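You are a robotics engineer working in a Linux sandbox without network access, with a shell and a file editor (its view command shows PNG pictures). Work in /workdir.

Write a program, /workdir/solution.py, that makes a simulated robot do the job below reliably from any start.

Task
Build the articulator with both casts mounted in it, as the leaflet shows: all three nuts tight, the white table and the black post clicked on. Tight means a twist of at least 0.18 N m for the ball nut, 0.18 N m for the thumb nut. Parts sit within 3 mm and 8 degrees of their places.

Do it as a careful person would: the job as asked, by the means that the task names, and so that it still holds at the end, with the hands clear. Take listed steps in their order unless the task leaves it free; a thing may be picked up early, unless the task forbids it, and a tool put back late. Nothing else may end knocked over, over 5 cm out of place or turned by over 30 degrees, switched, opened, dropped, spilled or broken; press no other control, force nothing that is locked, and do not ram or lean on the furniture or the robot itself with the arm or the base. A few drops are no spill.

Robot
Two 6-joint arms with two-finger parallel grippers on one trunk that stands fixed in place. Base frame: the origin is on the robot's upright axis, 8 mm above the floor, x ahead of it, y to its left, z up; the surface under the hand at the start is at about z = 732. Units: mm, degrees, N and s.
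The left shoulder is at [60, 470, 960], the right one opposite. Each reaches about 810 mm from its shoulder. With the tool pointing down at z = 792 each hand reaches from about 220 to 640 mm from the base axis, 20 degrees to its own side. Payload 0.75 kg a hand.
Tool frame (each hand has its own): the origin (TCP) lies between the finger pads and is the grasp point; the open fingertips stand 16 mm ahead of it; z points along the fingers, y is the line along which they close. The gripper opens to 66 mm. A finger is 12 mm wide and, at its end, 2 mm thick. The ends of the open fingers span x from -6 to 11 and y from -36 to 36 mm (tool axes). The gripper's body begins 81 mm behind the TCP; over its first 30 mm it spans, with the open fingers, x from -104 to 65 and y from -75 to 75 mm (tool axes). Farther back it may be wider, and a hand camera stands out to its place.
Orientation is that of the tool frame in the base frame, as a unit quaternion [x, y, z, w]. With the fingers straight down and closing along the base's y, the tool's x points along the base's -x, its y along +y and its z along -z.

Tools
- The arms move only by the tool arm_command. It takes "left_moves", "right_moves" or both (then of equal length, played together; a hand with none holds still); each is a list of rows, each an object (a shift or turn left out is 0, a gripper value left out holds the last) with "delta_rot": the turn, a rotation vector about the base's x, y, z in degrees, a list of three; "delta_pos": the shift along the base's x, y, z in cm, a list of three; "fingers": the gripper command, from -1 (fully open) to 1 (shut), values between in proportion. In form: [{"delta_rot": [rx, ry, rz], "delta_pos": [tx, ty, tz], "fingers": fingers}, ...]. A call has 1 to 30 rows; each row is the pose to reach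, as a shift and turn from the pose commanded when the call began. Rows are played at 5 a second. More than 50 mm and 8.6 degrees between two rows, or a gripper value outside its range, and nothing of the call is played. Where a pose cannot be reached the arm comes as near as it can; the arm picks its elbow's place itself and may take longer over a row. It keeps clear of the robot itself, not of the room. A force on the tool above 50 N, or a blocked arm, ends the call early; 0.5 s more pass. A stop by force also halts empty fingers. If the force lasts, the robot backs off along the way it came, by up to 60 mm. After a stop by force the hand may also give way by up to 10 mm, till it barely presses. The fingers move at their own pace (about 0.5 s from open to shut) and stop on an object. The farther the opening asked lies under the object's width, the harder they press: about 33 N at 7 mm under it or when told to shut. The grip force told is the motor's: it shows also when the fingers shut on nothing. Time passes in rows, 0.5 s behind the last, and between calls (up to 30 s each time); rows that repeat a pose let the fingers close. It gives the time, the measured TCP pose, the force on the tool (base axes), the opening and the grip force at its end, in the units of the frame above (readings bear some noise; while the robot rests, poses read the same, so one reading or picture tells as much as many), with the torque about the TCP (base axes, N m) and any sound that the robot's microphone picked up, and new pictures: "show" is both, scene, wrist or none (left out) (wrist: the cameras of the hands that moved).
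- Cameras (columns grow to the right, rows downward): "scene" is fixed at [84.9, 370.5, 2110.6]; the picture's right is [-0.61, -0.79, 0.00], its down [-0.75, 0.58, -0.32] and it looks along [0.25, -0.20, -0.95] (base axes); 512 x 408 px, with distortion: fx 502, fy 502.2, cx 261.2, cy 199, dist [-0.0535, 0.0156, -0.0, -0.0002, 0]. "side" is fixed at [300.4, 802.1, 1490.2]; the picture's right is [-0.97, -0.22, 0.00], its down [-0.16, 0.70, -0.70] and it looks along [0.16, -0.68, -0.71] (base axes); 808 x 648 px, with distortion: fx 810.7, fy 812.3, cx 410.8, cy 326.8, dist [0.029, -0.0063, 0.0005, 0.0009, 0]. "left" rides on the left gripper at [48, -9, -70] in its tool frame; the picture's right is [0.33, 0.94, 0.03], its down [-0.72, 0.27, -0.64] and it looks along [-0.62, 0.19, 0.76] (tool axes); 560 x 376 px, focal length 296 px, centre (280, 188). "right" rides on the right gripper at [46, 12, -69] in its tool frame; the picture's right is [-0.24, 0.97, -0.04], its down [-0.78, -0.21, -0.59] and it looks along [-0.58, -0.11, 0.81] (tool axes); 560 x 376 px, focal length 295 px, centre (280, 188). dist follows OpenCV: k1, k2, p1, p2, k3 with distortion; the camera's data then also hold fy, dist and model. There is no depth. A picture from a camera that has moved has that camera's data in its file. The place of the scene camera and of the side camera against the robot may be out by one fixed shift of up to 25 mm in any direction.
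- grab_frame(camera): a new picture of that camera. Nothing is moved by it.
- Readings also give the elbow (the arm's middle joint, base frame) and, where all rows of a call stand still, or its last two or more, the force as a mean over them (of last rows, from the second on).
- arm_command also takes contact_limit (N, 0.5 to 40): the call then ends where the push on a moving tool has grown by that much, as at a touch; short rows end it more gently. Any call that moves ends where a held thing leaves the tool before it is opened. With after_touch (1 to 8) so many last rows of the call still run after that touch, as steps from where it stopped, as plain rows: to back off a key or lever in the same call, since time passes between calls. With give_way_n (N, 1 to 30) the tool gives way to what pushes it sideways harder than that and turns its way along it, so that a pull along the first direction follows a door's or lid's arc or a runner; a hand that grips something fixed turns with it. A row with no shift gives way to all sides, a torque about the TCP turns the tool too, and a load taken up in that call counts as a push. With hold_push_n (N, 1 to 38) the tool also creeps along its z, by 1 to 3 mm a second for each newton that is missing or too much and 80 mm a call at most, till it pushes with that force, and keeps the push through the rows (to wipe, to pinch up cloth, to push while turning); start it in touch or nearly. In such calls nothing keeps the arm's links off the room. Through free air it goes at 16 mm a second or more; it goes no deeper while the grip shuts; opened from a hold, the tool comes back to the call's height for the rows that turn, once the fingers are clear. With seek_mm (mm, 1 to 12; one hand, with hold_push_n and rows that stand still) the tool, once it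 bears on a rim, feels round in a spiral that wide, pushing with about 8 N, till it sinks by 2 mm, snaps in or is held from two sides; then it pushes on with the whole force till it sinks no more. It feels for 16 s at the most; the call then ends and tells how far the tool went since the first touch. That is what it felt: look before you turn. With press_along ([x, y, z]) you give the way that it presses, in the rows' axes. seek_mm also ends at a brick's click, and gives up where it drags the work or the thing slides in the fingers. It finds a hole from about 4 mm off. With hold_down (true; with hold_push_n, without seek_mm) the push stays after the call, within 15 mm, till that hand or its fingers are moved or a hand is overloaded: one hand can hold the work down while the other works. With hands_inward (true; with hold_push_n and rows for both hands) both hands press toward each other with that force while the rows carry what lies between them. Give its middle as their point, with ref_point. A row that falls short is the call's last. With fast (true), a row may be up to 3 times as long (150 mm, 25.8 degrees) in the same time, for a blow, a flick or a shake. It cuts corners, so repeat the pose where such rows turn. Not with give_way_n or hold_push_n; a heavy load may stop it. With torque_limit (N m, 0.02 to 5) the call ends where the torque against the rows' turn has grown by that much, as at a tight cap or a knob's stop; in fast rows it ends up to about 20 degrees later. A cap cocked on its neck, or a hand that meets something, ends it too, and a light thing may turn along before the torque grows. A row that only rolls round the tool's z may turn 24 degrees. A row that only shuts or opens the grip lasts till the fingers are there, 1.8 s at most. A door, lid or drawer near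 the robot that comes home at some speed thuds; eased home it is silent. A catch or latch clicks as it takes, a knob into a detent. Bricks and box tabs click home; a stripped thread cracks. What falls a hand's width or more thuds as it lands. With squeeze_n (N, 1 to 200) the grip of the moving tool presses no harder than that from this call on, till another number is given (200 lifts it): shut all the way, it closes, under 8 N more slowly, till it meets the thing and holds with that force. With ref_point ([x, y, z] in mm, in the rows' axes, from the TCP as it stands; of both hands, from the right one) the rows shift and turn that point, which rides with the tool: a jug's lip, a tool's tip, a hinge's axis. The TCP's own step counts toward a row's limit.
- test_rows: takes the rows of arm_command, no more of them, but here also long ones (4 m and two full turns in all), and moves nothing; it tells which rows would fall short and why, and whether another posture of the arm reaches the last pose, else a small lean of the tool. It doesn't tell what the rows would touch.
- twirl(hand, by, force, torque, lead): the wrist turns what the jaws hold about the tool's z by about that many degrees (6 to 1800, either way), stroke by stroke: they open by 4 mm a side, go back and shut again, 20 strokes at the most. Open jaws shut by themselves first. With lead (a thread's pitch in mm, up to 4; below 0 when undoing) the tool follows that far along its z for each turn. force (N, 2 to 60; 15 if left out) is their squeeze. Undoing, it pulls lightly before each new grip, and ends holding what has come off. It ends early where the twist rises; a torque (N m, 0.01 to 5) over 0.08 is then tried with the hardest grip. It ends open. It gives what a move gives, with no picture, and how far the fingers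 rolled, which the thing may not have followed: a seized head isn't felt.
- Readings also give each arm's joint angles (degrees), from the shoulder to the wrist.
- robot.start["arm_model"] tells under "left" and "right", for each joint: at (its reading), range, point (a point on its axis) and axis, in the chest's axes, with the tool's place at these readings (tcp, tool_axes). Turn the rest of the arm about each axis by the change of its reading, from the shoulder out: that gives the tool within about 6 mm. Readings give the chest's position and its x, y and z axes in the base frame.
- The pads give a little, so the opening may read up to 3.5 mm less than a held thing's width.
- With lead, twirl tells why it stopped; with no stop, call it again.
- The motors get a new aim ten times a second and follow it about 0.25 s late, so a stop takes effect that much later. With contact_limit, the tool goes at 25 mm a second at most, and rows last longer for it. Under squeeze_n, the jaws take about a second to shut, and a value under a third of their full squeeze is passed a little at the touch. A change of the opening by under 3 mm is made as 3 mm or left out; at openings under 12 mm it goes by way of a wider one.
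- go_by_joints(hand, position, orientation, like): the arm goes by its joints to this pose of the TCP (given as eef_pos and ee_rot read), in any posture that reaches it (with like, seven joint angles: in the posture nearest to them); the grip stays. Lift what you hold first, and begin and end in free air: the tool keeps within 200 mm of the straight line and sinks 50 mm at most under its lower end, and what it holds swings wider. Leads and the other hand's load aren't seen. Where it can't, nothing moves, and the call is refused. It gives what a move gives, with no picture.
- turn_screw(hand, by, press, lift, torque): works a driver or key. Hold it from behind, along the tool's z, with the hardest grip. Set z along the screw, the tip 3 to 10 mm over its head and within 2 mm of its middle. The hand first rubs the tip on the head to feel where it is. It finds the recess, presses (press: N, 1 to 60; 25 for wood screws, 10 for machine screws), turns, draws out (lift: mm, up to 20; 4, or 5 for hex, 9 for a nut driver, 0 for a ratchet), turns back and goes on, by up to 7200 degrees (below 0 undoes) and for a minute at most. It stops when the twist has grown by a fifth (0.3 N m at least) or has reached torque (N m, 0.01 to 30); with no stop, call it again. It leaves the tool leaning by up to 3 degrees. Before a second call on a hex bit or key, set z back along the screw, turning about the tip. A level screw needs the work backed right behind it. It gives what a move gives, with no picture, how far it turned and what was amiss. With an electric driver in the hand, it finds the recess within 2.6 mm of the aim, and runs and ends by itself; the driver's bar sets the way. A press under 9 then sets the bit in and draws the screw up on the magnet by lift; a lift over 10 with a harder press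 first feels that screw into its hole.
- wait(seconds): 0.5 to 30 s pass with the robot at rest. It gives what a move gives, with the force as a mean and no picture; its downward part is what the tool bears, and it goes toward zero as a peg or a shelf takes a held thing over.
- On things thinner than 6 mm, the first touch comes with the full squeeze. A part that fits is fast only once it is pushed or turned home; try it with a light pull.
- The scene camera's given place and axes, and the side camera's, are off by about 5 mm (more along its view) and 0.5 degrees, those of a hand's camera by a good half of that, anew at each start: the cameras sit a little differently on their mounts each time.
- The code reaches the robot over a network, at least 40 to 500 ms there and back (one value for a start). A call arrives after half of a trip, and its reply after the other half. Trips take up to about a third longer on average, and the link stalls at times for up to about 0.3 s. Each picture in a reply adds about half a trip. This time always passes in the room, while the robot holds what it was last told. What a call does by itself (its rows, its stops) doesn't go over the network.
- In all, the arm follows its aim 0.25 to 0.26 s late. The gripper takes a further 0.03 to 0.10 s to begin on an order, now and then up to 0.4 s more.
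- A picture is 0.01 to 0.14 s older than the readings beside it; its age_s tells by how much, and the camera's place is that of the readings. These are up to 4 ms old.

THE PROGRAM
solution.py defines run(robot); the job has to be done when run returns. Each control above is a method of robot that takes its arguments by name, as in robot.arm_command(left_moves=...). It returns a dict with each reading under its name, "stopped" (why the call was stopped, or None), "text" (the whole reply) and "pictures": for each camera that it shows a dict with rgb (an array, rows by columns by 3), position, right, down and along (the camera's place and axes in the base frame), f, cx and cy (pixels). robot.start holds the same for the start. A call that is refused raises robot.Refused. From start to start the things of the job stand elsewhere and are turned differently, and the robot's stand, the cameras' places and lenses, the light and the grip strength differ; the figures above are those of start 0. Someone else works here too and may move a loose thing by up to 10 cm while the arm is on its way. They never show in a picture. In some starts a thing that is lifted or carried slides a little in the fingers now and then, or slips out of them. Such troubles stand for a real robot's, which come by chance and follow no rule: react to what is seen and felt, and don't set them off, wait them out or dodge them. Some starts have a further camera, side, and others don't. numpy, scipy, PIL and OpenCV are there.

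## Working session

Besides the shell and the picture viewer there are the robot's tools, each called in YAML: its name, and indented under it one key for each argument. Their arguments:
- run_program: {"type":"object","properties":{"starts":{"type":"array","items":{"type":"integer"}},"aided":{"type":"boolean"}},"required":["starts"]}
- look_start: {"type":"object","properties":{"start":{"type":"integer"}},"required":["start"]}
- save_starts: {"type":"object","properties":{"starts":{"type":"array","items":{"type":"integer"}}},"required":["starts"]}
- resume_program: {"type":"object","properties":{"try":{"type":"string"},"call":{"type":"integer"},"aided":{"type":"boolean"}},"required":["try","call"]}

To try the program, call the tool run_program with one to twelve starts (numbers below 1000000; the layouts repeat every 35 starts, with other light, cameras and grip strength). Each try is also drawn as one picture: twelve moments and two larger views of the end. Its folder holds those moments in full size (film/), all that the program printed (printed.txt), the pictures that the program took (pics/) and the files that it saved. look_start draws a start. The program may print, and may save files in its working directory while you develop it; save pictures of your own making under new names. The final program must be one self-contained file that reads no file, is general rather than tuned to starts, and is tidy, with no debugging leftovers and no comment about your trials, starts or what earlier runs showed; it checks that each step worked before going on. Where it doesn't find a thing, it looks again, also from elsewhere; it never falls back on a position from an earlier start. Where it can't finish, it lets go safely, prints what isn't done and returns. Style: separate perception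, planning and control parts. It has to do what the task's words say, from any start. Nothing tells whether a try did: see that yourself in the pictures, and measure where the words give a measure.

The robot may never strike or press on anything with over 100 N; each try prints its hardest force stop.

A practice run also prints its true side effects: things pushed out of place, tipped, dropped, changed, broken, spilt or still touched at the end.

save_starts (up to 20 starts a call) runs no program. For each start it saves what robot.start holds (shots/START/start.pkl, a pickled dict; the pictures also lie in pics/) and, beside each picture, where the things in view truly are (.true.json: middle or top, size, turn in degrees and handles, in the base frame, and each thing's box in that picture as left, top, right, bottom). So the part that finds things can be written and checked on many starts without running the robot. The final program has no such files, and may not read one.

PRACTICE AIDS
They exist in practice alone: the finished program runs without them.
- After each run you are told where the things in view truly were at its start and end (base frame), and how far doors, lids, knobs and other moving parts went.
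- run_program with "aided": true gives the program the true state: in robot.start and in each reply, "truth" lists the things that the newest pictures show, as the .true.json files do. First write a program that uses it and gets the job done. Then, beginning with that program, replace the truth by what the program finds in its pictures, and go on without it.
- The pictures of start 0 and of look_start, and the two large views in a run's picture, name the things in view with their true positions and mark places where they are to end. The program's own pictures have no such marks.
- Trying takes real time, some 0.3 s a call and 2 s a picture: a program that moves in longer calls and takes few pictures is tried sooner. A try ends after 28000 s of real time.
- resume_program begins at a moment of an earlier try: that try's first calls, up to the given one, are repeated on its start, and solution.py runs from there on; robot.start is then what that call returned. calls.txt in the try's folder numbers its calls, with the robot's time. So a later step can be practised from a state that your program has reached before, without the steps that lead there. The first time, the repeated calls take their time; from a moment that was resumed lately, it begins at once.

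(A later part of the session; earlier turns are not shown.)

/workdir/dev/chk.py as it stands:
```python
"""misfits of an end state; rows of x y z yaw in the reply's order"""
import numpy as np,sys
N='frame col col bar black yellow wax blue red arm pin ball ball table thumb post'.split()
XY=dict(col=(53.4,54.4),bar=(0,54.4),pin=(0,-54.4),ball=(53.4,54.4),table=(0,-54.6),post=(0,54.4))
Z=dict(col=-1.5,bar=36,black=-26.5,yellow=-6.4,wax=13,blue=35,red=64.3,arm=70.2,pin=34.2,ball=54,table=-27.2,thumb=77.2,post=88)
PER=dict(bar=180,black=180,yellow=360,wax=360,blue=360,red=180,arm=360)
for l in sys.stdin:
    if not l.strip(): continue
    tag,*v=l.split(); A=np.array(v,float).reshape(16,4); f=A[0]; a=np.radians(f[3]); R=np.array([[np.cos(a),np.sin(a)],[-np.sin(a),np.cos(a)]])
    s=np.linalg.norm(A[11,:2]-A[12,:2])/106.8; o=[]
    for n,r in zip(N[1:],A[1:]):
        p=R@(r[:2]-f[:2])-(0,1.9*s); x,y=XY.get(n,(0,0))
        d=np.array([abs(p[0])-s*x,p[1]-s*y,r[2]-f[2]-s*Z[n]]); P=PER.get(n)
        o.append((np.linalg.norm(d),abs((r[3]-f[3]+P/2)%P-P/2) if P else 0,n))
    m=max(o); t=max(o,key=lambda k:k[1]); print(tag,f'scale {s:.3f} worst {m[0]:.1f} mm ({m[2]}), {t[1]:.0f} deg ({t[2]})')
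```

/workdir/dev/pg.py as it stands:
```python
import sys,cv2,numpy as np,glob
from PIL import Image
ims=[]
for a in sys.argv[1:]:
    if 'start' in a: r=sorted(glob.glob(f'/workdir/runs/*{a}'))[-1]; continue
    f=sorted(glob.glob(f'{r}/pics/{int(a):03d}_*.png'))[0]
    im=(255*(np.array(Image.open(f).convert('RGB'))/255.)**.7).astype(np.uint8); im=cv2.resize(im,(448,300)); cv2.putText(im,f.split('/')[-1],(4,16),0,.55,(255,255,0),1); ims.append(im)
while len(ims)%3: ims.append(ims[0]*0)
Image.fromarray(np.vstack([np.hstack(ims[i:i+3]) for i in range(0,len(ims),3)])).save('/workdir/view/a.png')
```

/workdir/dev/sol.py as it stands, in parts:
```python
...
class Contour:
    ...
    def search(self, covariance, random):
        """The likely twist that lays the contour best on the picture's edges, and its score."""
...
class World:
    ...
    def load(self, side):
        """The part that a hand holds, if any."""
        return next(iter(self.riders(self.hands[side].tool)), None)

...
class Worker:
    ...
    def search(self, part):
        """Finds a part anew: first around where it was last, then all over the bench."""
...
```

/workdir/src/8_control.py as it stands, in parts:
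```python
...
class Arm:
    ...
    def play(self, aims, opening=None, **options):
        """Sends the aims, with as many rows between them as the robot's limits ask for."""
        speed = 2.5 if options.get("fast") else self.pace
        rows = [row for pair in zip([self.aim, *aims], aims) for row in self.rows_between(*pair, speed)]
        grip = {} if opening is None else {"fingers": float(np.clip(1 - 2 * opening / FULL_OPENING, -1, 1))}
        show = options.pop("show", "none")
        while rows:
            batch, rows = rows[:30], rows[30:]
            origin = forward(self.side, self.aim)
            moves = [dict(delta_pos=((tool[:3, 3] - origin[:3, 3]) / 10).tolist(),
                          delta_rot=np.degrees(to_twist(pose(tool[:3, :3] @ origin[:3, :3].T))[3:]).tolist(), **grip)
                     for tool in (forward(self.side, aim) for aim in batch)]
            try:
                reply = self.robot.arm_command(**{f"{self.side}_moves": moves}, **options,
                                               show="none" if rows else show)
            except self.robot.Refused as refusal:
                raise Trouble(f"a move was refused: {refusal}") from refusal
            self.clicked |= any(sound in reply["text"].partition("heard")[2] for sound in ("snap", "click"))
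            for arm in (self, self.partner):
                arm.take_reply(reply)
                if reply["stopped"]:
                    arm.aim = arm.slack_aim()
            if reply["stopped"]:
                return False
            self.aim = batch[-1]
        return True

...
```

run_program:
  starts: [219,220,221,222,223,224]

```text
start 219: the program ran to its end; ended at 1984 s after 701 calls; force stops 0; side effects: none; picture: runs/068_start219/film.png
truly, at the start (base frame, mm): articulator frame middle [385.0, -198.0, 790.0], turned 172.0 degrees; column middle [365.0, -49.0, 773.0], turned 133.0 degrees; column middle [431.0, -67.0, 773.0], turned 81.0 degrees; cross bar middle [563.0, 51.0, 761.0], turned 65.0 degrees; black mounting plate middle [257.0, -178.0, 748.0], turned 69.0 degrees; yellow mounted cast middle [323.0, -356.0, 758.0], turned -63.0 degrees; wax bite middle [430.0, -370.0, 759.0], turned -25.0 degrees; blue mounted cast middle [268.0, -490.0, 761.0], turned -177.0 degrees; red mounting plate middle [205.0, -379.0, 754.0], turned 91.0 degrees; upper arm middle [480.0, 83.0, 767.0], turned 142.0 degrees; incisal pin middle [344.0, 24.0, 805.0], turned -92.0 degrees; ball nut middle [320.0, 241.0, 753.0], turned 26.0 degrees; ball nut middle [510.0, -66.0, 753.0], turned 123.0 degrees; pin table middle [506.0, 239.0, 747.0], turned -80.0 degrees; thumb nut middle [268.0, -105.0, 747.0], turned 16.0 degrees; prop post middle [507.0, -167.0, 746.0], turned -118.0 degrees
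truly, at the end (base frame, mm): articulator frame middle [366.0, -170.0, 790.0], turned -154.0 degrees; column middle [342.0, -243.0, 788.0], turned 160.0 degrees; column middle [439.0, -197.0, 788.0], turned 17.0 degrees; cross bar middle [391.0, -220.0, 826.0], turned 26.0 degrees; black mounting plate middle [366.0, -171.0, 763.0], turned -155.0 degrees; yellow mounted cast middle [366.0, -171.0, 784.0], turned -155.0 degrees; wax bite middle [366.0, -171.0, 803.0], turned -156.0 degrees; blue mounted cast middle [367.0, -171.0, 825.0], turned -157.0 degrees; red mounting plate middle [367.0, -171.0, 855.0], turned 24.0 degrees; upper arm middle [367.0, -171.0, 861.0], turned -154.0 degrees; incisal pin middle [344.0, -122.0, 824.0], turned 42.0 degrees; ball nut middle [342.0, -244.0, 844.0], turned 79.0 degrees; ball nut middle [439.0, -197.0, 844.0], turned 46.0 degrees; pin table middle [343.0, -122.0, 762.0], turned 11.0 degrees; thumb nut middle [367.0, -171.0, 868.0], turned 144.0 degrees; prop post middle [391.0, -220.0, 879.0], turned 28.0 degrees
Setback: the black plate has been moved.
The articulator is built.

start 220: the program ran to its end; ended at 1638 s after 700 calls; force stops 0; side effects: none; picture: runs/068_start220/film.png
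truly, at the start (base frame, mm): articulator frame middle [408.0, -32.0, 792.0], turned -84.0 degrees; column middle [590.0, 79.0, 776.0], turned 2.0 degrees; column middle [334.0, 215.0, 785.0], turned 42.0 degrees; cross bar middle [596.0, 176.0, 766.0], turned 83.0 degrees; black mounting plate middle [430.0, -219.0, 752.0], turned 160.0 degrees; yellow mounted cast middle [290.0, -124.0, 762.0], turned 83.0 degrees; wax bite middle [510.0, -243.0, 764.0], turned -87.0 degrees; blue mounted cast middle [379.0, -353.0, 765.0], turned 117.0 degrees; red mounting plate middle [563.0, -54.0, 758.0], turned 52.0 degrees; upper arm middle [481.0, 193.0, 771.0], turned -105.0 degrees; incisal pin middle [377.0, 166.0, 807.0], turned -82.0 degrees; ball nut middle [639.0, 173.0, 757.0], turned -156.0 degrees; ball nut middle [367.0, -173.0, 757.0], turned 60.0 degrees; pin table middle [523.0, 82.0, 751.0], turned -166.0 degrees; thumb nut middle [539.0, -3.0, 751.0], turned 83.0 degrees; prop post middle [586.0, 339.0, 751.0], turned -99.0 degrees
truly, at the end (base frame, mm): articulator frame middle [331.0, -29.0, 792.0], turned 75.0 degrees; column middle [292.0, 35.0, 791.0], turned 57.0 degrees; column middle [265.0, -64.0, 791.0], turned 159.0 degrees; cross bar middle [279.0, -14.0, 827.0], turned 75.0 degrees; black mounting plate middle [329.0, -28.0, 767.0], turned -106.0 degrees; yellow mounted cast middle [329.0, -28.0, 786.0], turned 74.0 degrees; wax bite middle [328.0, -28.0, 805.0], turned 74.0 degrees; blue mounted cast middle [329.0, -29.0, 826.0], turned 73.0 degrees; red mounting plate middle [328.0, -29.0, 855.0], turned 75.0 degrees; upper arm middle [328.0, -29.0, 860.0], turned 75.0 degrees; incisal pin middle [380.0, -42.0, 825.0], turned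 -14.0 degrees; ball nut middle [292.0, 35.0, 845.0], turned -32.0 degrees; ball nut middle [265.0, -64.0, 845.0], turned -88.0 degrees; pin table middle [380.0, -42.0, 766.0], turned -163.0 degrees; thumb nut middle [328.0, -29.0, 867.0], turned -162.0 degrees; prop post middle [278.0, -15.0, 878.0], turned 92.0 degrees
The articulator is built.

start 221: the program ran to its end; ended at 1444 s after 573 calls; force stops 0; side effects: none; picture: runs/068_start221/film.png
truly, at the start (base frame, mm): articulator frame middle [356.0, -32.0, 786.0], turned 83.0 degrees; column middle [550.0, 391.0, 769.0], turned -157.0 degrees; column middle [453.0, 117.0, 769.0], turned -100.0 degrees; cross bar middle [540.0, 278.0, 758.0], turned 107.0 degrees; black mounting plate middle [212.0, -263.0, 744.0], turned 97.0 degrees; yellow mounted cast middle [533.0, -325.0, 754.0], turned -161.0 degrees; wax bite middle [333.0, -234.0, 757.0], turned -119.0 degrees; blue mounted cast middle [487.0, -38.0, 757.0], turned 45.0 degrees; red mounting plate middle [408.0, -270.0, 750.0], turned -147.0 degrees; upper arm middle [444.0, 237.0, 763.0], turned 52.0 degrees; incisal pin middle [310.0, 184.0, 800.0], turned -95.0 degrees; ball nut middle [263.0, 109.0, 749.0], turned -63.0 degrees; ball nut middle [442.0, 74.0, 749.0], turned 148.0 degrees; pin table middle [342.0, 444.0, 743.0], turned 38.0 degrees; thumb nut middle [416.0, 153.0, 743.0], turned -87.0 degrees; prop post middle [210.0, -12.0, 743.0], turned -38.0 degrees
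truly, at the end (base frame, mm): articulator frame middle [334.0, 21.0, 786.0], turned 46.0 degrees; column middle [332.0, 99.0, 784.0], turned 171.0 degrees; column middle [257.0, 23.0, 784.0], turned -40.0 degrees; cross bar middle [295.0, 61.0, 822.0], turned -135.0 degrees; black mounting plate middle [333.0, 22.0, 759.0], turned 45.0 degrees; yellow mounted cast middle [333.0, 22.0, 779.0], turned 44.0 degrees; wax bite middle [332.0, 22.0, 799.0], turned 43.0 degrees; blue mounted cast middle [332.0, 22.0, 821.0], turned 42.0 degrees; red mounting plate middle [332.0, 22.0, 851.0], turned 43.0 degrees; upper arm middle [332.0, 22.0, 856.0], turned 45.0 degrees; incisal pin middle [370.0, -17.0, 820.0], turned -61.0 degrees; ball nut middle [257.0, 22.0, 840.0], turned 171.0 degrees; ball nut middle [332.0, 98.0, 840.0], turned 27.0 degrees; pin table middle [372.0, -16.0, 758.0], turned 82.0 degrees; thumb nut middle [332.0, 22.0, 863.0], turned 29.0 degrees; prop post middle [294.0, 60.0, 874.0], turned -173.0 degrees
The articulator is built.

start 222: the program ran to its end; ended at 1849 s after 683 calls; force stops 1, the hardest at 50 N; side effects: none; picture: runs/068_start222/film.png
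truly, at the start (base frame, mm): articulator frame middle [302.0, -95.0, 794.0], turned -42.0 degrees; column middle [648.0, 145.0, 777.0], turned -110.0 degrees; column middle [545.0, -5.0, 777.0], turned 119.0 degrees; cross bar middle [591.0, 118.0, 766.0], turned -95.0 degrees; black mounting plate middle [430.0, -279.0, 752.0], turned -100.0 degrees; yellow mounted cast middle [355.0, -404.0, 763.0], turned 141.0 degrees; wax bite middle [330.0, -307.0, 764.0], turned -97.0 degrees; blue mounted cast middle [251.0, -222.0, 766.0], turned -14.0 degrees; red mounting plate middle [402.0, -476.0, 759.0], turned -8.0 degrees; upper arm middle [481.0, 146.0, 771.0], turned -98.0 degrees; incisal pin middle [327.0, 99.0, 808.0], turned -85.0 degrees; ball nut middle [342.0, 352.0, 758.0], turned -92.0 degrees; ball nut middle [477.0, 349.0, 758.0], turned 121.0 degrees; pin table middle [540.0, -84.0, 751.0], turned 14.0 degrees; thumb nut middle [522.0, 268.0, 752.0], turned 10.0 degrees; prop post middle [309.0, 165.0, 761.0], turned 78.0 degrees
truly, at the end (base frame, mm): articulator frame middle [311.0, -21.0, 794.0], turned 61.0 degrees; column middle [289.0, 52.0, 792.0], turned -70.0 degrees; column middle [238.0, -40.0, 792.0], turned 20.0 degrees; cross bar middle [264.0, 6.0, 829.0], turned -119.0 degrees; black mounting plate middle [310.0, -20.0, 768.0], turned -119.0 degrees; yellow mounted cast middle [310.0, -19.0, 788.0], turned 60.0 degrees; wax bite middle [309.0, -20.0, 807.0], turned 59.0 degrees; blue mounted cast middle [310.0, -20.0, 828.0], turned 58.0 degrees; red mounting plate middle [310.0, -20.0, 858.0], turned 60.0 degrees; upper arm middle [309.0, -20.0, 863.0], turned 61.0 degrees; incisal pin middle [357.0, -46.0, 828.0], turned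 -114.0 degrees; ball nut middle [238.0, -40.0, 847.0], turned 56.0 degrees; ball nut middle [289.0, 52.0, 847.0], turned 89.0 degrees; pin table middle [357.0, -46.0, 767.0], turned 30.0 degrees; thumb nut middle [310.0, -20.0, 870.0], turned 43.0 degrees; prop post middle [263.0, 6.0, 881.0], turned 62.0 degrees
Setback: the left arm was stopped: stopped in row 5 (left hand): the held thing left the tool; the commanded pose is now the measured one.
Setback: the left arm was stopped: stopped in row 3 (right hand): the force on the tool passed its limit at 50 N (the readings are from after the stop); the commanded pose is now the measured one.
The articulator is built.

start 223: the program ran to its end; ended at 1667 s after 678 calls; force stops 0; side effects: none; picture: runs/068_start223/film.png
truly, at the start (base frame, mm): articulator frame middle [490.0, 10.0, 795.0], turned 147.0 degrees; column middle [502.0, 378.0, 778.0], turned 15.0 degrees; column middle [301.0, 115.0, 778.0], turned -168.0 degrees; cross bar middle [634.0, 193.0, 769.0], turned 100.0 degrees; black mounting plate middle [392.0, -212.0, 754.0], turned 65.0 degrees; yellow mounted cast middle [240.0, -218.0, 765.0], turned 149.0 degrees; wax bite middle [302.0, -115.0, 767.0], turned -81.0 degrees; blue mounted cast middle [560.0, -269.0, 767.0], turned 166.0 degrees; red mounting plate middle [333.0, -353.0, 760.0], turned 117.0 degrees; upper arm middle [506.0, 247.0, 774.0], turned -138.0 degrees; incisal pin middle [407.0, 215.0, 809.0], turned -97.0 degrees; ball nut middle [364.0, 40.0, 760.0], turned -34.0 degrees; ball nut middle [368.0, 417.0, 760.0], turned -169.0 degrees; pin table middle [647.0, 319.0, 753.0], turned -65.0 degrees; thumb nut middle [351.0, -25.0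, 754.0], turned 3.0 degrees; prop post middle [297.0, 180.0, 753.0], turned -5.0 degrees
truly, at the end (base frame, mm): articulator frame middle [415.0, 92.0, 795.0], turned 16.0 degrees; column middle [450.0, 158.0, 793.0], turned 61.0 degrees; column middle [351.0, 130.0, 793.0], turned -77.0 degrees; cross bar middle [401.0, 144.0, 829.0], turned 15.0 degrees; black mounting plate middle [414.0, 94.0, 769.0], turned -165.0 degrees; yellow mounted cast middle [414.0, 93.0, 789.0], turned 15.0 degrees; wax bite middle [414.0, 94.0, 807.0], turned 15.0 degrees; blue mounted cast middle [414.0, 94.0, 828.0], turned 15.0 degrees; red mounting plate middle [415.0, 94.0, 857.0], turned -167.0 degrees; upper arm middle [415.0, 94.0, 862.0], turned 16.0 degrees; incisal pin middle [429.0, 44.0, 827.0], turned -103.0 degrees; ball nut middle [351.0, 130.0, 846.0], turned -101.0 degrees; ball nut middle [450.0, 158.0, 846.0], turned 88.0 degrees; pin table middle [428.0, 44.0, 768.0], turned -50.0 degrees; thumb nut middle [415.0, 94.0, 869.0], turned -64.0 degrees; prop post middle [401.0, 143.0, 879.0], turned -12.0 degrees
The articulator is built.

start 224: the program ran to its end; ended at 1616 s after 646 calls; force stops 0; side effects: none; picture: runs/068_start224/film.png
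truly, at the start (base frame, mm): articulator frame middle [457.0, -1.0, 790.0], turned 7.0 degrees; column middle [393.0, 203.0, 783.0], turned -150.0 degrees; column middle [299.0, 238.0, 773.0], turned 74.0 degrees; cross bar middle [610.0, 257.0, 762.0], turned 96.0 degrees; black mounting plate middle [436.0, -122.0, 749.0], turned -64.0 degrees; yellow mounted cast middle [520.0, -129.0, 759.0], turned -144.0 degrees; wax bite middle [625.0, -299.0, 760.0], turned -99.0 degrees; blue mounted cast middle [586.0, 66.0, 762.0], turned 120.0 degrees; red mounting plate middle [664.0, -203.0, 755.0], turned 71.0 degrees; upper arm middle [492.0, 265.0, 767.0], turned 154.0 degrees; incisal pin middle [403.0, 165.0, 805.0], turned -108.0 degrees; ball nut middle [456.0, 405.0, 754.0], turned 163.0 degrees; ball nut middle [403.0, 387.0, 754.0], turned 43.0 degrees; pin table middle [326.0, 28.0, 748.0], turned 51.0 degrees; thumb nut middle [312.0, 154.0, 748.0], turned 172.0 degrees; prop post middle [305.0, 362.0, 748.0], turned -10.0 degrees
truly, at the end (base frame, mm): articulator frame middle [375.0, 47.0, 790.0], turned 14.0 degrees; column middle [311.0, 87.0, 789.0], turned -89.0 degrees; column middle [413.0, 113.0, 789.0], turned -77.0 degrees; cross bar middle [362.0, 100.0, 826.0], turned -166.0 degrees; black mounting plate middle [374.0, 49.0, 764.0], turned -166.0 degrees; yellow mounted cast middle [374.0, 49.0, 784.0], turned 14.0 degrees; wax bite middle [374.0, 49.0, 803.0], turned 13.0 degrees; blue mounted cast middle [374.0, 48.0, 825.0], turned 12.0 degrees; red mounting plate middle [374.0, 48.0, 854.0], turned 11.0 degrees; upper arm middle [374.0, 49.0, 860.0], turned 13.0 degrees; incisal pin middle [386.0, -4.0, 824.0], turned -33.0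 degrees; ball nut middle [412.0, 113.0, 843.0], turned -10.0 degrees; ball nut middle [311.0, 87.0, 843.0], turned 17.0 degrees; pin table middle [388.0, -3.0, 763.0], turned -86.0 degrees; thumb nut middle [374.0, 48.0, 866.0], turned -47.0 degrees; prop post middle [362.0, 100.0, 877.0], turned -157.0 degrees
The articulator is built.
```

```bash
cd /workdir && cd dev && OPENBLAS_NUM_THREADS=1 python chk.py <<'E'
219 366 -170 790 -154 342 -243 788 160 439 -197 788 17 391 -220 826 26 366 -171 763 -155 366 -171 784 -155 366 -171 803 -156 367 -171 825 -157 367 -171 855 24 367 -171 861 -154 344 -122 824 42 342 -244 844 79 439 -197 844 46 343 -122 762 11 367 -171 868 144 391 -220 879 28
220 331 -29 792 75 292 35 791 57 265 -64 791 159 279 -14 827 75 329 -28 767 -106 329 -28 786 74 328 -28 805 74 329 -29 826 73 328 -29 855 75 328 -29 860 75 380 -42 825 -14 292 35 845 -32 265 -64 845 -88 380 -42 766 -163 328 -29 867 -162 278 -15 878 92
221 334 21 786 46 332 99 784 171 257 23 784 -40 295 61 822 -135 333 22 759 45 333 22 779 44 332 22 799 43 332 22 821 42 332 22 851 43 332 22 856 45 370 -17 820 -61 257 22 840 171 332 98 840 27 372 -16 758 82 332 22 863 29 294 60 874 -173
222 311 -21 794 61 289 52 792 -70 238 -40 792 20 264 6 829 -119 310 -20 768 -119 310 -19 788 60 309 -20 807 59 310 -20 828 58 310 -20 858 60 309 -20 863 61 357 -46 828 -114 238 -40 847 56 289 52 847 89 357 -46 767 30 310 -20 870 43 263 6 881 62
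223 415 92 795 16 450 158 793 61 351 130 793 -77 401 144 829 15 414 94 769 -165 414 93 789 15 414 94 807 15 414 94 828 15 415 94 857 -167 415 94 862 16 429 44 827 -103 351 130 846 -101 450 158 846 88 428 44 768 -50 415 94 869 -64 401 143 879 -12
224 375 47 790 14 311 87 789 -89 413 113 789 -77 362 100 826 -166 374 49 764 -166 374 49 784 14 374 49 803 13 374 48 825 12 374 48 854 11 374 49 860 13 386 -4 824 -33 412 113 843 -10 311 87 843 17 388 -3 763 -86 374 48 866 -47 362 100 877 -157
E
cd ..; python - <<'E'
import json,glob
o=[]
for f in sorted(glob.glob('runs/068_start222/pics/*_[lr]*.json')):
    d=json.load(open(f)); n=f.split('/')[-1][:5]
    if 140<int(n[:3])<500: o.append(n+':'+','.join(f'{v:.0f}' for v in d['position']))
print(' '.join(o))
E
```

```text
219 scale 1.009 worst 1.8 mm (col), 3 deg (blue)
220 scale 0.961 worst 1.8 mm (red), 2 deg (blue)
221 scale 1.000 worst 2.3 mm (pin), 4 deg (blue)
222 scale 0.985 worst 1.6 mm (bar), 3 deg (blue)
223 scale 0.963 worst 1.7 mm (post), 3 deg (red)
224 scale 0.977 worst 2.0 mm (pin), 3 deg (red)
141_l:300,369,896 142_l:299,369,858 146_l:295,367,868 152_l:293,366,1006 153_l:334,323,1037 154_l:373,364,1036 157_l:314,380,1029 158_l:311,335,944 159_l:337,363,941 162_l:297,375,938 163_l:267,-7,1017 164_l:281,321,895 166_l:282,324,859 169_l:280,324,871 171_l:260,-76,963 172_r:386,-50,914 173_r:358,-34,870 179_l:260,-77,963 180_l:260,-76,939 185_r:384,-52,918 188_l:418,-4,872 190_l:419,5,848 200_l:422,11,897 201_l:434,37,1033 204_l:396,75,1031 205_l:337,95,1023 206_l:419,30,943 210_l:408,69,936 211_l:380,97,934 212_l:269,-10,1017 213_l:383,86,894 214_l:384,86,859 217_l:381,87,868 220_l:262,-79,964 221_r:386,-51,913 222_r:358,-33,868 226_l:262,-79,964 227_l:262,-76,942 236_l:261,-75,939 246_l:260,-78,940 255_l:261,-77,940 264_l:261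,-78,942 274_l:260,-80,940 283_l:261,-77,937 292_l:261,-79,935 301_l:261,-82,939 313_l:292,-16,976 317_r:380,-51,919 319_l:292,-16,976 322_l:490,309,895 323_l:492,310,857 327_l:495,310,869 329_l:317,17,961 330_r:368,-70,910 332_r:360,-41,868 336_l:317,17,960 337_l:318,19,938 344_l:317,19,938 358_l:318,15,941 366_l:316,16,942 377_l:316,15,942 385_l:319,14,942 395_l:317,15,939 404_l:317,15,936 416_l:318,16,935 431_l:346,55,977 434_r:366,-69,914 436_l:346,55,977 440_r:386,-262,891 441_r:386,-262,854 446_r:388,-260,866 447_r:280,8,888 448_r:279,8,858 457_r:277,8,902 458_r:466,-122,872 459_r:476,-119,838 465_r:479,-116,853 466_r:307,-97,877 467_r:306,-98,845 478_r:298,-106,889 479_r:405,-431,900 480_r:402,-438,865 486_r:402,-438,880 488_r:291,-75,915 489_r:294,-73,890 499_r:301,-76,930
```

```bash
cd /workdir && python dev/pg.py 068_start222 173 180 185; python - <<'E'
import glob,re,numpy as np
F=[]
for r in glob.glob('runs/05*_start*/log.txt')+glob.glob('runs/04[49]_start*/log.txt'):
    for l in open(r):
        m=re.search(r'press (\w+) 20 F\(([^)]*)\)',l)
        if m: F.append(np.array(m[2].split(),float))
F=np.array(F); print(len(F),np.percentile(np.linalg.norm(F,axis=1),[5,50,90,99,100]).round(),np.percentile(F[:,2],[5,50,90,99,100]).round())
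E
```

```text
117 [24. 28. 32. 36. 39.] [22. 26. 29. 31. 31.]
```

View /workdir/view/a.png

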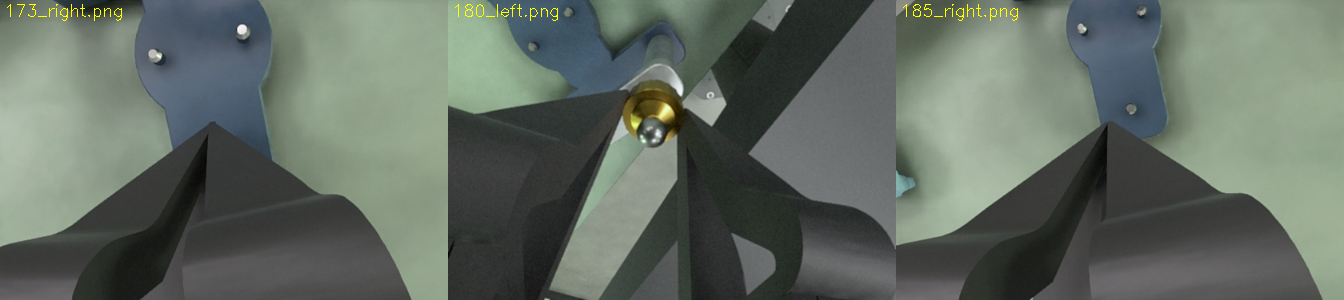

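```bash
cd /workdir && sed -n 148,180p runs/068_start222/calls.txt | tr '\n' ';' | sed 's/ arm_command//g'; cat > solution.py <<'E'
def run(robot):
    s=robot.start
    for h in ('left','right'): print(s['stopped'],[s[h+'_'+k] for k in ('eef_pos','ee_rot','ft_force','torque','joint angles')])
E
```

```text
148 469.4 s;149 470.6 s;150 471.9 s;151 474.1 s;152 478.2 s;153 480.2 s;154 485.3 s;155 487.4 s;156 488.9 s;157 490.3 s;158 491.9 s;159 493.2 s;160 494.6 s;161 495.9 s;162 497.7 s;163 498.9 s;164 500.2 s;165 502.8 s;166 505.6 s;167 512.6 s;168 519.3 s;169 523.4 s;170 530.7 s;171 537.6 s;172 544.4 s;173 546.1 s;174 552.9 s;175 560.8 s;176 565.7 s;177 567.9 s;178 570.3 s;179 571.6 s;180 573.8 s;
```

resume_program:
  try: "068_start222"
  call: 161

```text
start 222: the program ran to its end; ended at 496 s after 0 calls; force stops 1, the hardest at 50 N; side effects: arti ball is still touched; picture: runs/069_start222/film.png
truly, at the start (base frame, mm): articulator frame middle [302.0, -95.0, 794.0], turned -42.0 degrees; column middle [648.0, 145.0, 777.0], turned -110.0 degrees; column middle [545.0, -5.0, 777.0], turned 119.0 degrees; cross bar middle [591.0, 118.0, 766.0], turned -95.0 degrees; black mounting plate middle [430.0, -279.0, 752.0], turned -100.0 degrees; yellow mounted cast middle [355.0, -404.0, 763.0], turned 141.0 degrees; wax bite middle [330.0, -307.0, 764.0], turned -97.0 degrees; blue mounted cast middle [251.0, -222.0, 766.0], turned -14.0 degrees; red mounting plate middle [402.0, -476.0, 759.0], turned -8.0 degrees; upper arm middle [481.0, 146.0, 771.0], turned -98.0 degrees; incisal pin middle [327.0, 99.0, 808.0], turned -85.0 degrees; ball nut middle [342.0, 352.0, 758.0], turned -92.0 degrees; ball nut middle [477.0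, 349.0, 758.0], turned 121.0 degrees; pin table middle [540.0, -84.0, 751.0], turned 14.0 degrees; thumb nut middle [522.0, 268.0, 752.0], turned 10.0 degrees; prop post middle [309.0, 165.0, 761.0], turned 78.0 degrees
truly, at the end (base frame, mm): articulator frame middle [312.0, -21.0, 794.0], turned 60.0 degrees; column middle [290.0, 52.0, 792.0], turned -70.0 degrees; column middle [238.0, -39.0, 792.0], turned 20.0 degrees; cross bar middle [264.0, 7.0, 829.0], turned -120.0 degrees; black mounting plate middle [430.0, -279.0, 752.0], turned -100.0 degrees; yellow mounted cast middle [355.0, -404.0, 763.0], turned 141.0 degrees; wax bite middle [330.0, -307.0, 764.0], turned -97.0 degrees; blue mounted cast middle [251.0, -222.0, 766.0], turned -14.0 degrees; red mounting plate middle [402.0, -476.0, 759.0], turned -8.0 degrees; upper arm middle [481.0, 146.0, 771.0], turned -98.0 degrees; incisal pin middle [327.0, 99.0, 808.0], turned -85.0 degrees; ball nut middle [400.0, 36.0, 764.0], turned -71.0 degrees; ball nut middle [477.0, 349.0, 758.0], turned 121.0 degrees; pin table middle [540.0, -84.0, 751.0], turned 14.0 degrees; thumb nut middle [522.0, 268.0, 752.0], turned 10.0 degrees; prop post middle [309.0, 165.0, 761.0], turned 78.0 degrees
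None [[402.0, 49.1, 770.3], [0.722, -0.69, -0.002, 0.056], [3.4, -4.5, -4.0], [0.08, -0.02, -0.02], [48.6, 51.3, 0.0, 64.9, 7.2, 63.7, 138.0]]
None [[291.8, -479.3, 1011.5], [-0.005, 1.0, 0.009, -0.024], [7.5, 0.7, 2.3], [0.08, 0.09, -0.02], [-2.9, -21.3, 0.0, 120.9, 0.8, 83.4, -3.6]]
```

```bash
cd /workdir && cp dev/sol.py solution.py && cmp solution.py dev/sol_068.py
```

```text
(no output)
```

```bash
cd /workdir && sed -n 135,152p runs/068_start222/calls.txt | tr '\n' ';' | sed 's/ arm_command//g'; cat > solution.py <<'E'
def run(robot):
    s=robot.start
    for h in ('left','right'): print(s['stopped'],[s[h+'_'+k] for k in ('eef_pos','ee_rot','ft_force','torque','joint angles')])
E
```

```text
135 438.9 s;136 440.8 s;137 447.8 s;138 450.0 s;139 455.0 s;140 457.4 s;141 458.9 s;142 460.3 s;143 462.0 s;144 463.4 s;145 464.4 s;146 466.4 s;147 468.0 s;148 469.4 s;149 470.6 s;150 471.9 s;151 474.1 s;152 478.2 s;
```

resume_program:
  try: "068_start222"
  call: 146

```text
start 222: the program ran to its end; ended at 467 s after 0 calls; force stops 0; side effects: arti frame is still touched; arti ball is still touched; picture: runs/070_start222/film.png
truly, at the start (base frame, mm): articulator frame middle [302.0, -95.0, 794.0], turned -42.0 degrees; column middle [648.0, 145.0, 777.0], turned -110.0 degrees; column middle [545.0, -5.0, 777.0], turned 119.0 degrees; cross bar middle [591.0, 118.0, 766.0], turned -95.0 degrees; black mounting plate middle [430.0, -279.0, 752.0], turned -100.0 degrees; yellow mounted cast middle [355.0, -404.0, 763.0], turned 141.0 degrees; wax bite middle [330.0, -307.0, 764.0], turned -97.0 degrees; blue mounted cast middle [251.0, -222.0, 766.0], turned -14.0 degrees; red mounting plate middle [402.0, -476.0, 759.0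], turned -8.0 degrees; upper arm middle [481.0, 146.0, 771.0], turned -98.0 degrees; incisal pin middle [327.0, 99.0, 808.0], turned -85.0 degrees; ball nut middle [342.0, 352.0, 758.0], turned -92.0 degrees; ball nut middle [477.0, 349.0, 758.0], turned 121.0 degrees; pin table middle [540.0, -84.0, 751.0], turned 14.0 degrees; thumb nut middle [522.0, 268.0, 752.0], turned 10.0 degrees; prop post middle [309.0, 165.0, 761.0], turned 78.0 degrees
truly, at the end (base frame, mm): articulator frame middle [311.0, -23.0, 794.0], turned 60.0 degrees; column middle [289.0, 50.0, 792.0], turned -69.0 degrees; column middle [238.0, -41.0, 792.0], turned 24.0 degrees; cross bar middle [264.0, 5.0, 829.0], turned -119.0 degrees; black mounting plate middle [430.0, -279.0, 752.0], turned -100.0 degrees; yellow mounted cast middle [355.0, -404.0, 763.0], turned 141.0 degrees; wax bite middle [330.0, -307.0, 764.0], turned -97.0 degrees; blue mounted cast middle [251.0, -222.0, 766.0], turned -14.0 degrees; red mounting plate middle [402.0, -476.0, 759.0], turned -8.0 degrees; upper arm middle [481.0, 146.0, 771.0], turned -98.0 degrees; incisal pin middle [327.0, 99.0, 808.0], turned -85.0 degrees; ball nut middle [238.0, -39.0, 861.0], turned -77.0 degrees; ball nut middle [477.0, 349.0, 758.0], turned 121.0 degrees; pin table middle [540.0, -84.0, 751.0], turned 14.0 degrees; thumb nut middle [522.0, 268.0, 752.0], turned 10.0 degrees; prop post middle [309.0, 165.0, 761.0], turned 78.0 degrees
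None [[240.9, -26.3, 866.7], [0.749, -0.662, -0.024, 0.009], [0.8, -2.7, 3.8], [0.26, 0.1, 0.0], [69.2, 42.0, 0.0, 62.8, 2.2, 77.1, 165.7]]
None [[354.1, -52.7, 778.4], [0.247, 0.923, 0.06, -0.289], [3.4, 3.0, 29.0], [0.11, 0.3, 0.07], [42.9, 53.7, 0.0, 65.5, 33.0, 76.7, 60.5]]
```

```bash
cd /workdir && cp dev/sol.py solution.py && cmp solution.py dev/sol_068.py
```

```text
(no output)
```

run_program:
  starts: [225,226,227,228,229,230]

```text
start 225: the program ran to its end; ended at 1882 s after 683 calls; force stops 0; side effects: none; picture: runs/071_start225/film.png
truly, at the start (base frame, mm): articulator frame middle [469.0, -5.0, 790.0], turned -96.0 degrees; column middle [367.0, 407.0, 772.0], turned -170.0 degrees; column middle [626.0, 174.0, 772.0], turned 24.0 degrees; cross bar middle [604.0, 264.0, 759.0], turned 115.0 degrees; black mounting plate middle [425.0, -277.0, 747.0], turned -142.0 degrees; yellow mounted cast middle [644.0, -299.0, 758.0], turned -163.0 degrees; wax bite middle [401.0, -184.0, 759.0], turned -101.0 degrees; blue mounted cast middle [724.0, -207.0, 761.0], turned -84.0 degrees; red mounting plate middle [597.0, 27.0, 753.0], turned 155.0 degrees; upper arm middle [496.0, 229.0, 772.0], turned -168.0 degrees; incisal pin middle [391.0, 195.0, 805.0], turned -91.0 degrees; ball nut middle [583.0, 133.0, 752.0], turned 10.0 degrees; ball nut middle [520.0, 362.0, 752.0], turned 78.0 degrees; pin table middle [409.0, 461.0, 746.0], turned -12.0 degrees; thumb nut middle [304.0, 146.0, 746.0], turned 16.0 degrees; prop post middle [289.0, 281.0, 746.0], turned 156.0 degrees
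truly, at the end (base frame, mm): articulator frame middle [367.0, 49.0, 790.0], turned -1.0 degrees; column middle [313.0, 107.0, 788.0], turned -7.0 degrees; column middle [423.0, 106.0, 788.0], turned 12.0 degrees; cross bar middle [367.0, 107.0, 827.0], turned 179.0 degrees; black mounting plate middle [367.0, 51.0, 763.0], turned -1.0 degrees; yellow mounted cast middle [367.0, 52.0, 784.0], turned -1.0 degrees; wax bite middle [368.0, 51.0, 803.0], turned -1.0 degrees; blue mounted cast middle [368.0, 51.0, 826.0], turned -2.0 degrees; red mounting plate middle [368.0, 50.0, 857.0], turned 177.0 degrees; upper arm middle [368.0, 51.0, 863.0], turned -1.0 degrees; incisal pin middle [368.0, -5.0, 825.0], turned -106.0 degrees; ball nut middle [313.0, 108.0, 846.0], turned -35.0 degrees; ball nut middle [423.0, 106.0, 846.0], turned -11.0 degrees; pin table middle [366.0, -5.0, 762.0], turned 138.0 degrees; thumb nut middle [368.0, 50.0, 869.0], turned -152.0 degrees; prop post middle [368.0, 106.0, 881.0], turned 152.0 degrees
The articulator is built.

start 226: the program ran to its end; ended at 2054 s after 689 calls; force stops 0; side effects: none; picture: runs/071_start226/film.png
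truly, at the start (base frame, mm): articulator frame middle [424.0, -141.0, 797.0], turned -2.0 degrees; column middle [308.0, 21.0, 780.0], turned -26.0 degrees; column middle [476.0, 79.0, 780.0], turned 165.0 degrees; cross bar middle [551.0, 161.0, 766.0], turned 82.0 degrees; black mounting plate middle [269.0, -351.0, 754.0], turned 72.0 degrees; yellow mounted cast middle [324.0, -435.0, 765.0], turned -42.0 degrees; wax bite middle [299.0, -245.0, 767.0], turned -128.0 degrees; blue mounted cast middle [274.0, -148.0, 768.0], turned 44.0 degrees; red mounting plate middle [462.0, -358.0, 760.0], turned -143.0 degrees; upper arm middle [454.0, 183.0, 772.0], turned -101.0 degrees; incisal pin middle [331.0, 130.0, 812.0], turned -97.0 degrees; ball nut middle [386.0, 9.0, 759.0], turned 109.0 degrees; ball nut middle [475.0, 9.0, 759.0], turned -122.0 degrees; pin table middle [452.0, 337.0, 753.0], turned -87.0 degrees; thumb nut middle [227.0, 97.0, 753.0], turned 164.0 degrees; prop post middle [291.0, 81.0, 753.0], turned 123.0 degrees
truly, at the end (base frame, mm): articulator frame middle [383.0, -67.0, 797.0], turned 103.0 degrees; column middle [340.0, -133.0, 796.0], turned 17.0 degrees; column middle [315.0, -26.0, 796.0], turned -150.0 degrees; cross bar middle [328.0, -80.0, 834.0], turned 103.0 degrees; black mounting plate middle [382.0, -68.0, 770.0], turned 103.0 degrees; yellow mounted cast middle [382.0, -68.0, 791.0], turned 102.0 degrees; wax bite middle [382.0, -68.0, 811.0], turned 101.0 degrees; blue mounted cast middle [382.0, -68.0, 833.0], turned 101.0 degrees; red mounting plate middle [382.0, -68.0, 864.0], turned -79.0 degrees; upper arm middle [382.0, -67.0, 870.0], turned 103.0 degrees; incisal pin middle [437.0, -54.0, 832.0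], turned 178.0 degrees; ball nut middle [340.0, -133.0, 853.0], turned 5.0 degrees; ball nut middle [315.0, -27.0, 853.0], turned 60.0 degrees; pin table middle [436.0, -55.0, 769.0], turned 18.0 degrees; thumb nut middle [382.0, -68.0, 877.0], turned 24.0 degrees; prop post middle [328.0, -80.0, 888.0], turned -52.0 degrees
Setback: the blue cast has been moved.
The articulator is built.

start 227: the program ran to its end; ended at 1914 s after 759 calls; force stops 1, the hardest at 50 N; side effects: none; picture: runs/071_start227/film.png
truly, at the start (base frame, mm): articulator frame middle [385.0, -113.0, 786.0], turned 20.0 degrees; column middle [382.0, 248.0, 769.0], turned 110.0 degrees; column middle [565.0, 61.0, 769.0], turned 102.0 degrees; cross bar middle [564.0, 170.0, 758.0], turned -88.0 degrees; black mounting plate middle [355.0, -482.0, 744.0], turned 177.0 degrees; yellow mounted cast middle [564.0, -348.0, 754.0], turned 103.0 degrees; wax bite middle [351.0, -291.0, 757.0], turned -67.0 degrees; blue mounted cast middle [524.0, -21.0, 757.0], turned 53.0 degrees; red mounting plate middle [481.0, -333.0, 750.0], turned 20.0 degrees; upper arm middle [460.0, 128.0, 765.0], turned 178.0 degrees; incisal pin middle [335.0, 80.0, 801.0], turned -79.0 degrees; ball nut middle [209.0, 292.0, 749.0], turned 119.0 degrees; ball nut middle [562.0, 289.0, 749.0], turned 153.0 degrees; pin table middle [258.0, 61.0, 743.0], turned -9.0 degrees; thumb nut middle [219.0, 359.0, 743.0], turned -179.0 degrees; prop post middle [495.0, 303.0, 742.0], turned -138.0 degrees
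truly, at the end (base frame, mm): articulator frame middle [322.0, -50.0, 786.0], turned 29.0 degrees; column middle [248.0, -27.0, 784.0], turned 97.0 degrees; column middle [341.0, 26.0, 784.0], turned 170.0 degrees; cross bar middle [294.0, 0.0, 822.0], turned -151.0 degrees; black mounting plate middle [320.0, -48.0, 759.0], turned 29.0 degrees; yellow mounted cast middle [320.0, -48.0, 780.0], turned 29.0 degrees; wax bite middle [320.0, -49.0, 799.0], turned 29.0 degrees; blue mounted cast middle [320.0, -49.0, 822.0], turned 29.0 degrees; red mounting plate middle [320.0, -49.0, 851.0], turned -152.0 degrees; upper arm middle [320.0, -48.0, 857.0], turned 28.0 degrees; incisal pin middle [345.0, -97.0, 821.0], turned -136.0 degrees; ball nut middle [247.0, -26.0, 841.0], turned -115.0 degrees; pin table middle [348.0, -96.0, 758.0], turned 4.0 degrees; thumb nut middle [320.0, -49.0, 864.0], turned 163.0 degrees; prop post middle [294.0, 0.0, 875.0], turned -45.0 degrees; bite rest middle [342.0, -289.0, 744.0], turned -58.0 degrees
Setback: the left arm was stopped: stopped in row 3 (right hand): the force on the tool passed its limit at 50 N (the readings are from after the stop); the commanded pose is now the measured one.
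Setback: the black post has been moved.
The articulator is built.

start 228: the program ran to its end; ended at 1803 s after 637 calls; force stops 0; side effects: none; picture: runs/071_start228/film.png
truly, at the start (base frame, mm): articulator frame middle [475.0, -108.0, 793.0], turned -96.0 degrees; column middle [369.0, 328.0, 776.0], turned 13.0 degrees; column middle [302.0, -38.0, 776.0], turned -102.0 degrees; cross bar middle [586.0, 138.0, 765.0], turned 115.0 degrees; black mounting plate middle [302.0, -327.0, 751.0], turned 179.0 degrees; yellow mounted cast middle [284.0, -131.0, 762.0], turned -23.0 degrees; wax bite middle [426.0, -280.0, 764.0], turned 58.0 degrees; blue mounted cast middle [264.0, -414.0, 764.0], turned 94.0 degrees; red mounting plate middle [468.0, -383.0, 757.0], turned -166.0 degrees; upper arm middle [459.0, 147.0, 771.0], turned -175.0 degrees; incisal pin middle [347.0, 70.0, 807.0], turned -91.0 degrees; ball nut middle [267.0, 13.0, 756.0], turned -143.0 degrees; ball nut middle [311.0, 314.0, 756.0], turned 120.0 degrees; pin table middle [458.0, 246.0, 750.0], turned -99.0 degrees; thumb nut middle [589.0, 233.0, 751.0], turned -73.0 degrees; prop post middle [324.0, 28.0, 750.0], turned -137.0 degrees
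truly, at the end (base frame, mm): articulator frame middle [410.0, -77.0, 793.0], turned -179.0 degrees; column middle [358.0, -133.0, 791.0], turned 100.0 degrees; column middle [463.0, -131.0, 791.0], turned -22.0 degrees; cross bar middle [411.0, -132.0, 828.0], turned -179.0 degrees; black mounting plate middle [410.0, -79.0, 766.0], turned -179.0 degrees; yellow mounted cast middle [410.0, -79.0, 786.0], turned -179.0 degrees; wax bite middle [410.0, -79.0, 806.0], turned -179.0 degrees; blue mounted cast middle [410.0, -78.0, 827.0], turned -179.0 degrees; red mounting plate middle [411.0, -78.0, 857.0], turned -179.0 degrees; upper arm middle [411.0, -79.0, 862.0], turned -179.0 degrees; incisal pin middle [410.0, -26.0, 826.0], turned -164.0 degrees; ball nut middle [463.0, -131.0, 846.0], turned 38.0 degrees; ball nut middle [358.0, -133.0, 846.0], turned -75.0 degrees; pin table middle [409.0, -25.0, 766.0], turned 111.0 degrees; thumb nut middle [411.0, -78.0, 869.0], turned 8.0 degrees; prop post middle [411.0, -132.0, 880.0], turned -153.0 degrees
Setback: the right arm was stopped: stopped in row 6 (right hand): the held thing left the tool; the commanded pose is now the measured one.
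The articulator is built.

start 229: the program ran to its end; ended at 1454 s after 448 calls; force stops 0; side effects: arti ball on the floor; picture: runs/071_start229/film.png
truly, at the start (base frame, mm): articulator frame middle [381.0, -117.0, 795.0], turned 160.0 degrees; column middle [527.0, 226.0, 779.0], turned -5.0 degrees; column middle [513.0, -107.0, 779.0], turned -125.0 degrees; cross bar middle [619.0, 66.0, 768.0], turned 86.0 degrees; black mounting plate middle [305.0, -265.0, 755.0], turned -16.0 degrees; yellow mounted cast middle [643.0, -418.0, 765.0], turned -77.0 degrees; wax bite middle [404.0, -316.0, 766.0], turned -95.0 degrees; blue mounted cast middle [535.0, -487.0, 768.0], turned -125.0 degrees; red mounting plate middle [540.0, -181.0, 761.0], turned 157.0 degrees; upper arm middle [514.0, 90.0, 773.0], turned -99.0 degrees; incisal pin middle [353.0, 57.0, 809.0], turned -93.0 degrees; ball nut middle [647.0, 192.0, 760.0], turned 53.0 degrees; ball nut middle [589.0, -71.0, 760.0], turned 5.0 degrees; pin table middle [422.0, 312.0, 754.0], turned -148.0 degrees; thumb nut middle [328.0, 118.0, 764.0], turned 123.0 degrees; prop post middle [372.0, -16.0, 754.0], turned 64.0 degrees
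truly, at the end (base frame, mm): articulator frame middle [317.0, -101.0, 795.0], turned -178.0 degrees; column middle [268.0, -157.0, 794.0], turned -153.0 degrees; column middle [370.0, -153.0, 794.0], turned 56.0 degrees; cross bar middle [319.0, -155.0, 830.0], turned 2.0 degrees; black mounting plate middle [305.0, -265.0, 755.0], turned -16.0 degrees; yellow mounted cast middle [643.0, -418.0, 765.0], turned -77.0 degrees; wax bite middle [404.0, -316.0, 766.0], turned -95.0 degrees; blue mounted cast middle [535.0, -487.0, 768.0], turned -125.0 degrees; red mounting plate middle [540.0, -181.0, 761.0], turned 157.0 degrees; upper arm middle [514.0, 90.0, 773.0], turned -99.0 degrees; incisal pin middle [353.0, 57.0, 809.0], turned -93.0 degrees; ball nut middle [124.0, -174.0, 55.0], turned 12.0 degrees; ball nut middle [370.0, -153.0, 847.0], turned 143.0 degrees; pin table middle [422.0, 312.0, 754.0], turned -148.0 degrees; thumb nut middle [328.0, 118.0, 764.0], turned 123.0 degrees; prop post middle [372.0, -16.0, 754.0], turned 64.0 degrees
Setback: the right arm was stopped: stopped in row 7 (right hand): the held thing left the tool; the commanded pose is now the measured one.
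Setback: the right arm was stopped: stopped in row 1 (right hand): the held thing left the tool; the commanded pose is now the measured one.
Setback: the ball nut is nowhere to be seen.
Setback: the ball nut is nowhere to be seen.
Setback: the ball nut is nowhere to be seen.
Setback: the ball nut is nowhere to be seen.
Setback: the ball nut is nowhere to be seen.
Setback: the ball nut is nowhere to be seen.
Giving up: too many setbacks in one step. Not done: ball nut, black plate, white table, yellow cast, wax bite, blue cast, red plate, upper arm, thumb nut, black post, incisal pin.

start 230: the program ran to its end; ended at 1696 s after 712 calls; force stops 0; side effects: none; picture: runs/071_start230/film.png
truly, at the start (base frame, mm): articulator frame middle [375.0, -5.0, 787.0], turned 97.0 degrees; column middle [466.0, 157.0, 769.0], turned 149.0 degrees; column middle [319.0, 303.0, 779.0], turned -61.0 degrees; cross bar middle [492.0, 278.0, 757.0], turned 84.0 degrees; black mounting plate middle [526.0, -187.0, 744.0], turned -129.0 degrees; yellow mounted cast middle [511.0, 40.0, 755.0], turned -109.0 degrees; wax bite middle [355.0, -352.0, 756.0], turned 108.0 degrees; blue mounted cast middle [513.0, -332.0, 758.0], turned -89.0 degrees; red mounting plate middle [687.0, -180.0, 750.0], turned 69.0 degrees; upper arm middle [395.0, 255.0, 763.0], turned 37.0 degrees; incisal pin middle [333.0, 184.0, 802.0], turned -83.0 degrees; ball nut middle [255.0, 321.0, 759.0], turned -19.0 degrees; ball nut middle [331.0, 415.0, 750.0], turned -97.0 degrees; pin table middle [526.0, 395.0, 743.0], turned -140.0 degrees; thumb nut middle [395.0, 377.0, 744.0], turned 116.0 degrees; prop post middle [318.0, 134.0, 743.0], turned -178.0 degrees
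truly, at the end (base frame, mm): articulator frame middle [327.0, 20.0, 787.0], turned 118.0 degrees; column middle [302.0, -54.0, 785.0], turned -95.0 degrees; column middle [251.0, 42.0, 785.0], turned 13.0 degrees; cross bar middle [277.0, -6.0, 823.0], turned -62.0 degrees; black mounting plate middle [325.0, 20.0, 760.0], turned 118.0 degrees; yellow mounted cast middle [325.0, 19.0, 780.0], turned 118.0 degrees; wax bite middle [325.0, 19.0, 800.0], turned 117.0 degrees; blue mounted cast middle [325.0, 20.0, 822.0], turned 117.0 degrees; red mounting plate middle [325.0, 19.0, 852.0], turned 116.0 degrees; upper arm middle [325.0, 19.0, 858.0], turned 118.0 degrees; incisal pin middle [374.0, 45.0, 821.0], turned -83.0 degrees; ball nut middle [302.0, -54.0, 842.0], turned 178.0 degrees; ball nut middle [251.0, 41.0, 842.0], turned -67.0 degrees; pin table middle [374.0, 45.0, 759.0], turned -21.0 degrees; thumb nut middle [325.0, 19.0, 865.0], turned 144.0 degrees; prop post middle [276.0, -6.0, 876.0], turned 50.0 degrees
Setback: the incisal pin has been moved.
The articulator is built.
```

```bash
cd /workdir; python - <<'E'
import json,glob
for r,a,b in (('071_start229',125,400),('071_start227',130,260)):
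  o=[]
  for f in sorted(glob.glob(f'runs/{r}/pics/*_[lr]*.json')):
    d=json.load(open(f)); n=f.split('/')[-1][:5]
    if a<int(n[:3])<b: o.append(n+':'+','.join(f'{v:.0f}' for v in d['position']))
  print(r,' '.join(o[:75]))
E
for r in 049_start164 049_start165 044_start156 043_start142 043_start145 041_start126; do grep -h "TROUBLE.*force on" runs/$r/log.txt | cut -c1-90; done
```

```text
071_start229 127_l:399,13,834 128_l:398,14,808 134_l:376,26,846 137_r:508,-144,886 139_r:505,-140,847 144_r:506,-138,860 146_r:242,-142,961 148_r:244,-147,931 156_r:243,-146,915 160_r:232,-147,964 162_r:491,-115,855 163_r:506,-106,824 166_r:512,-102,838 171_r:487,-118,895 174_r:519,-119,1028 175_r:436,-109,999 177_r:592,-156,1028 181_r:541,-105,938 182_r:512,-146,920 184_r:590,-129,938 186_r:316,-126,1018 188_r:566,-97,901 189_r:582,-93,866 193_r:591,-89,878 196_r:298,9,890 197_r:296,7,865 204_r:317,-11,900 206_r:308,-44,896 207_r:309,-44,859 210_r:308,-46,867 213_r:421,-142,964 215_l:327,-22,917 216_l:334,-51,869 221_r:421,-142,964 222_r:418,-143,940 232_r:419,-143,940 241_r:418,-142,940 252_r:419,-142,939 260_r:418,-142,938 269_r:420,-141,939 284_r:335,-122,980 287_l:328,-27,919 290_r:335,-122,980 292_l:558,229,871 293_l:568,221,836 300_l:576,217,849 302_l:280,-73,854 303_l:281,-71,829 310_l:276,-92,872 313_r:260,-42,894 314_r:260,-44,856 320_r:261,-42,867 322_r:330,-121,960 327_r:330,-122,1018 332_l:321,-60,1033 333_l:318,54,992 334_l:362,-66,1029 336_l:196,50,1096 337_l:361,152,1153 338_l:432,105,1152 339_l:479,269,1152 340_l:463,306,1102 341_l:496,315,1091 342_l:480,346,1093 343_l:491,372,1146 345_l:208,412,1098 346_l:296,386,1150 348_r:295,-388,1149 349_r:212,-412,1098 350_r:494,-375,1145 351_r:481,-345,1093 352_r:497,-313,1091 353_r:463,-307,1100 354_r:477,-271,1148 355_r:432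,-107,1149
071_start227 132_l:232,287,889 133_l:214,285,857 139_l:203,288,874 141_l:385,125,876 142_l:384,125,853 148_l:392,151,889 150_l:381,175,887 151_l:381,176,849 155_l:380,176,858 158_l:258,-85,959 160_r:373,-106,903 161_r:357,-78,860 166_l:258,-85,959 167_l:257,-82,934 176_l:258,-83,936 181_r:369,-103,911 187_l:556,425,871 188_l:557,424,844 193_l:557,426,889 196_l:289,-29,1005 197_l:568,335,888 198_l:567,335,850 201_l:568,335,864 205_l:257,-84,957 206_r:374,-65,906 207_r:340,-64,860 213_l:257,-84,957 214_l:255,-80,936 221_l:255,-79,935 232_l:256,-79,932 249_l:254,-84,941 257_l:256,-82,943
```

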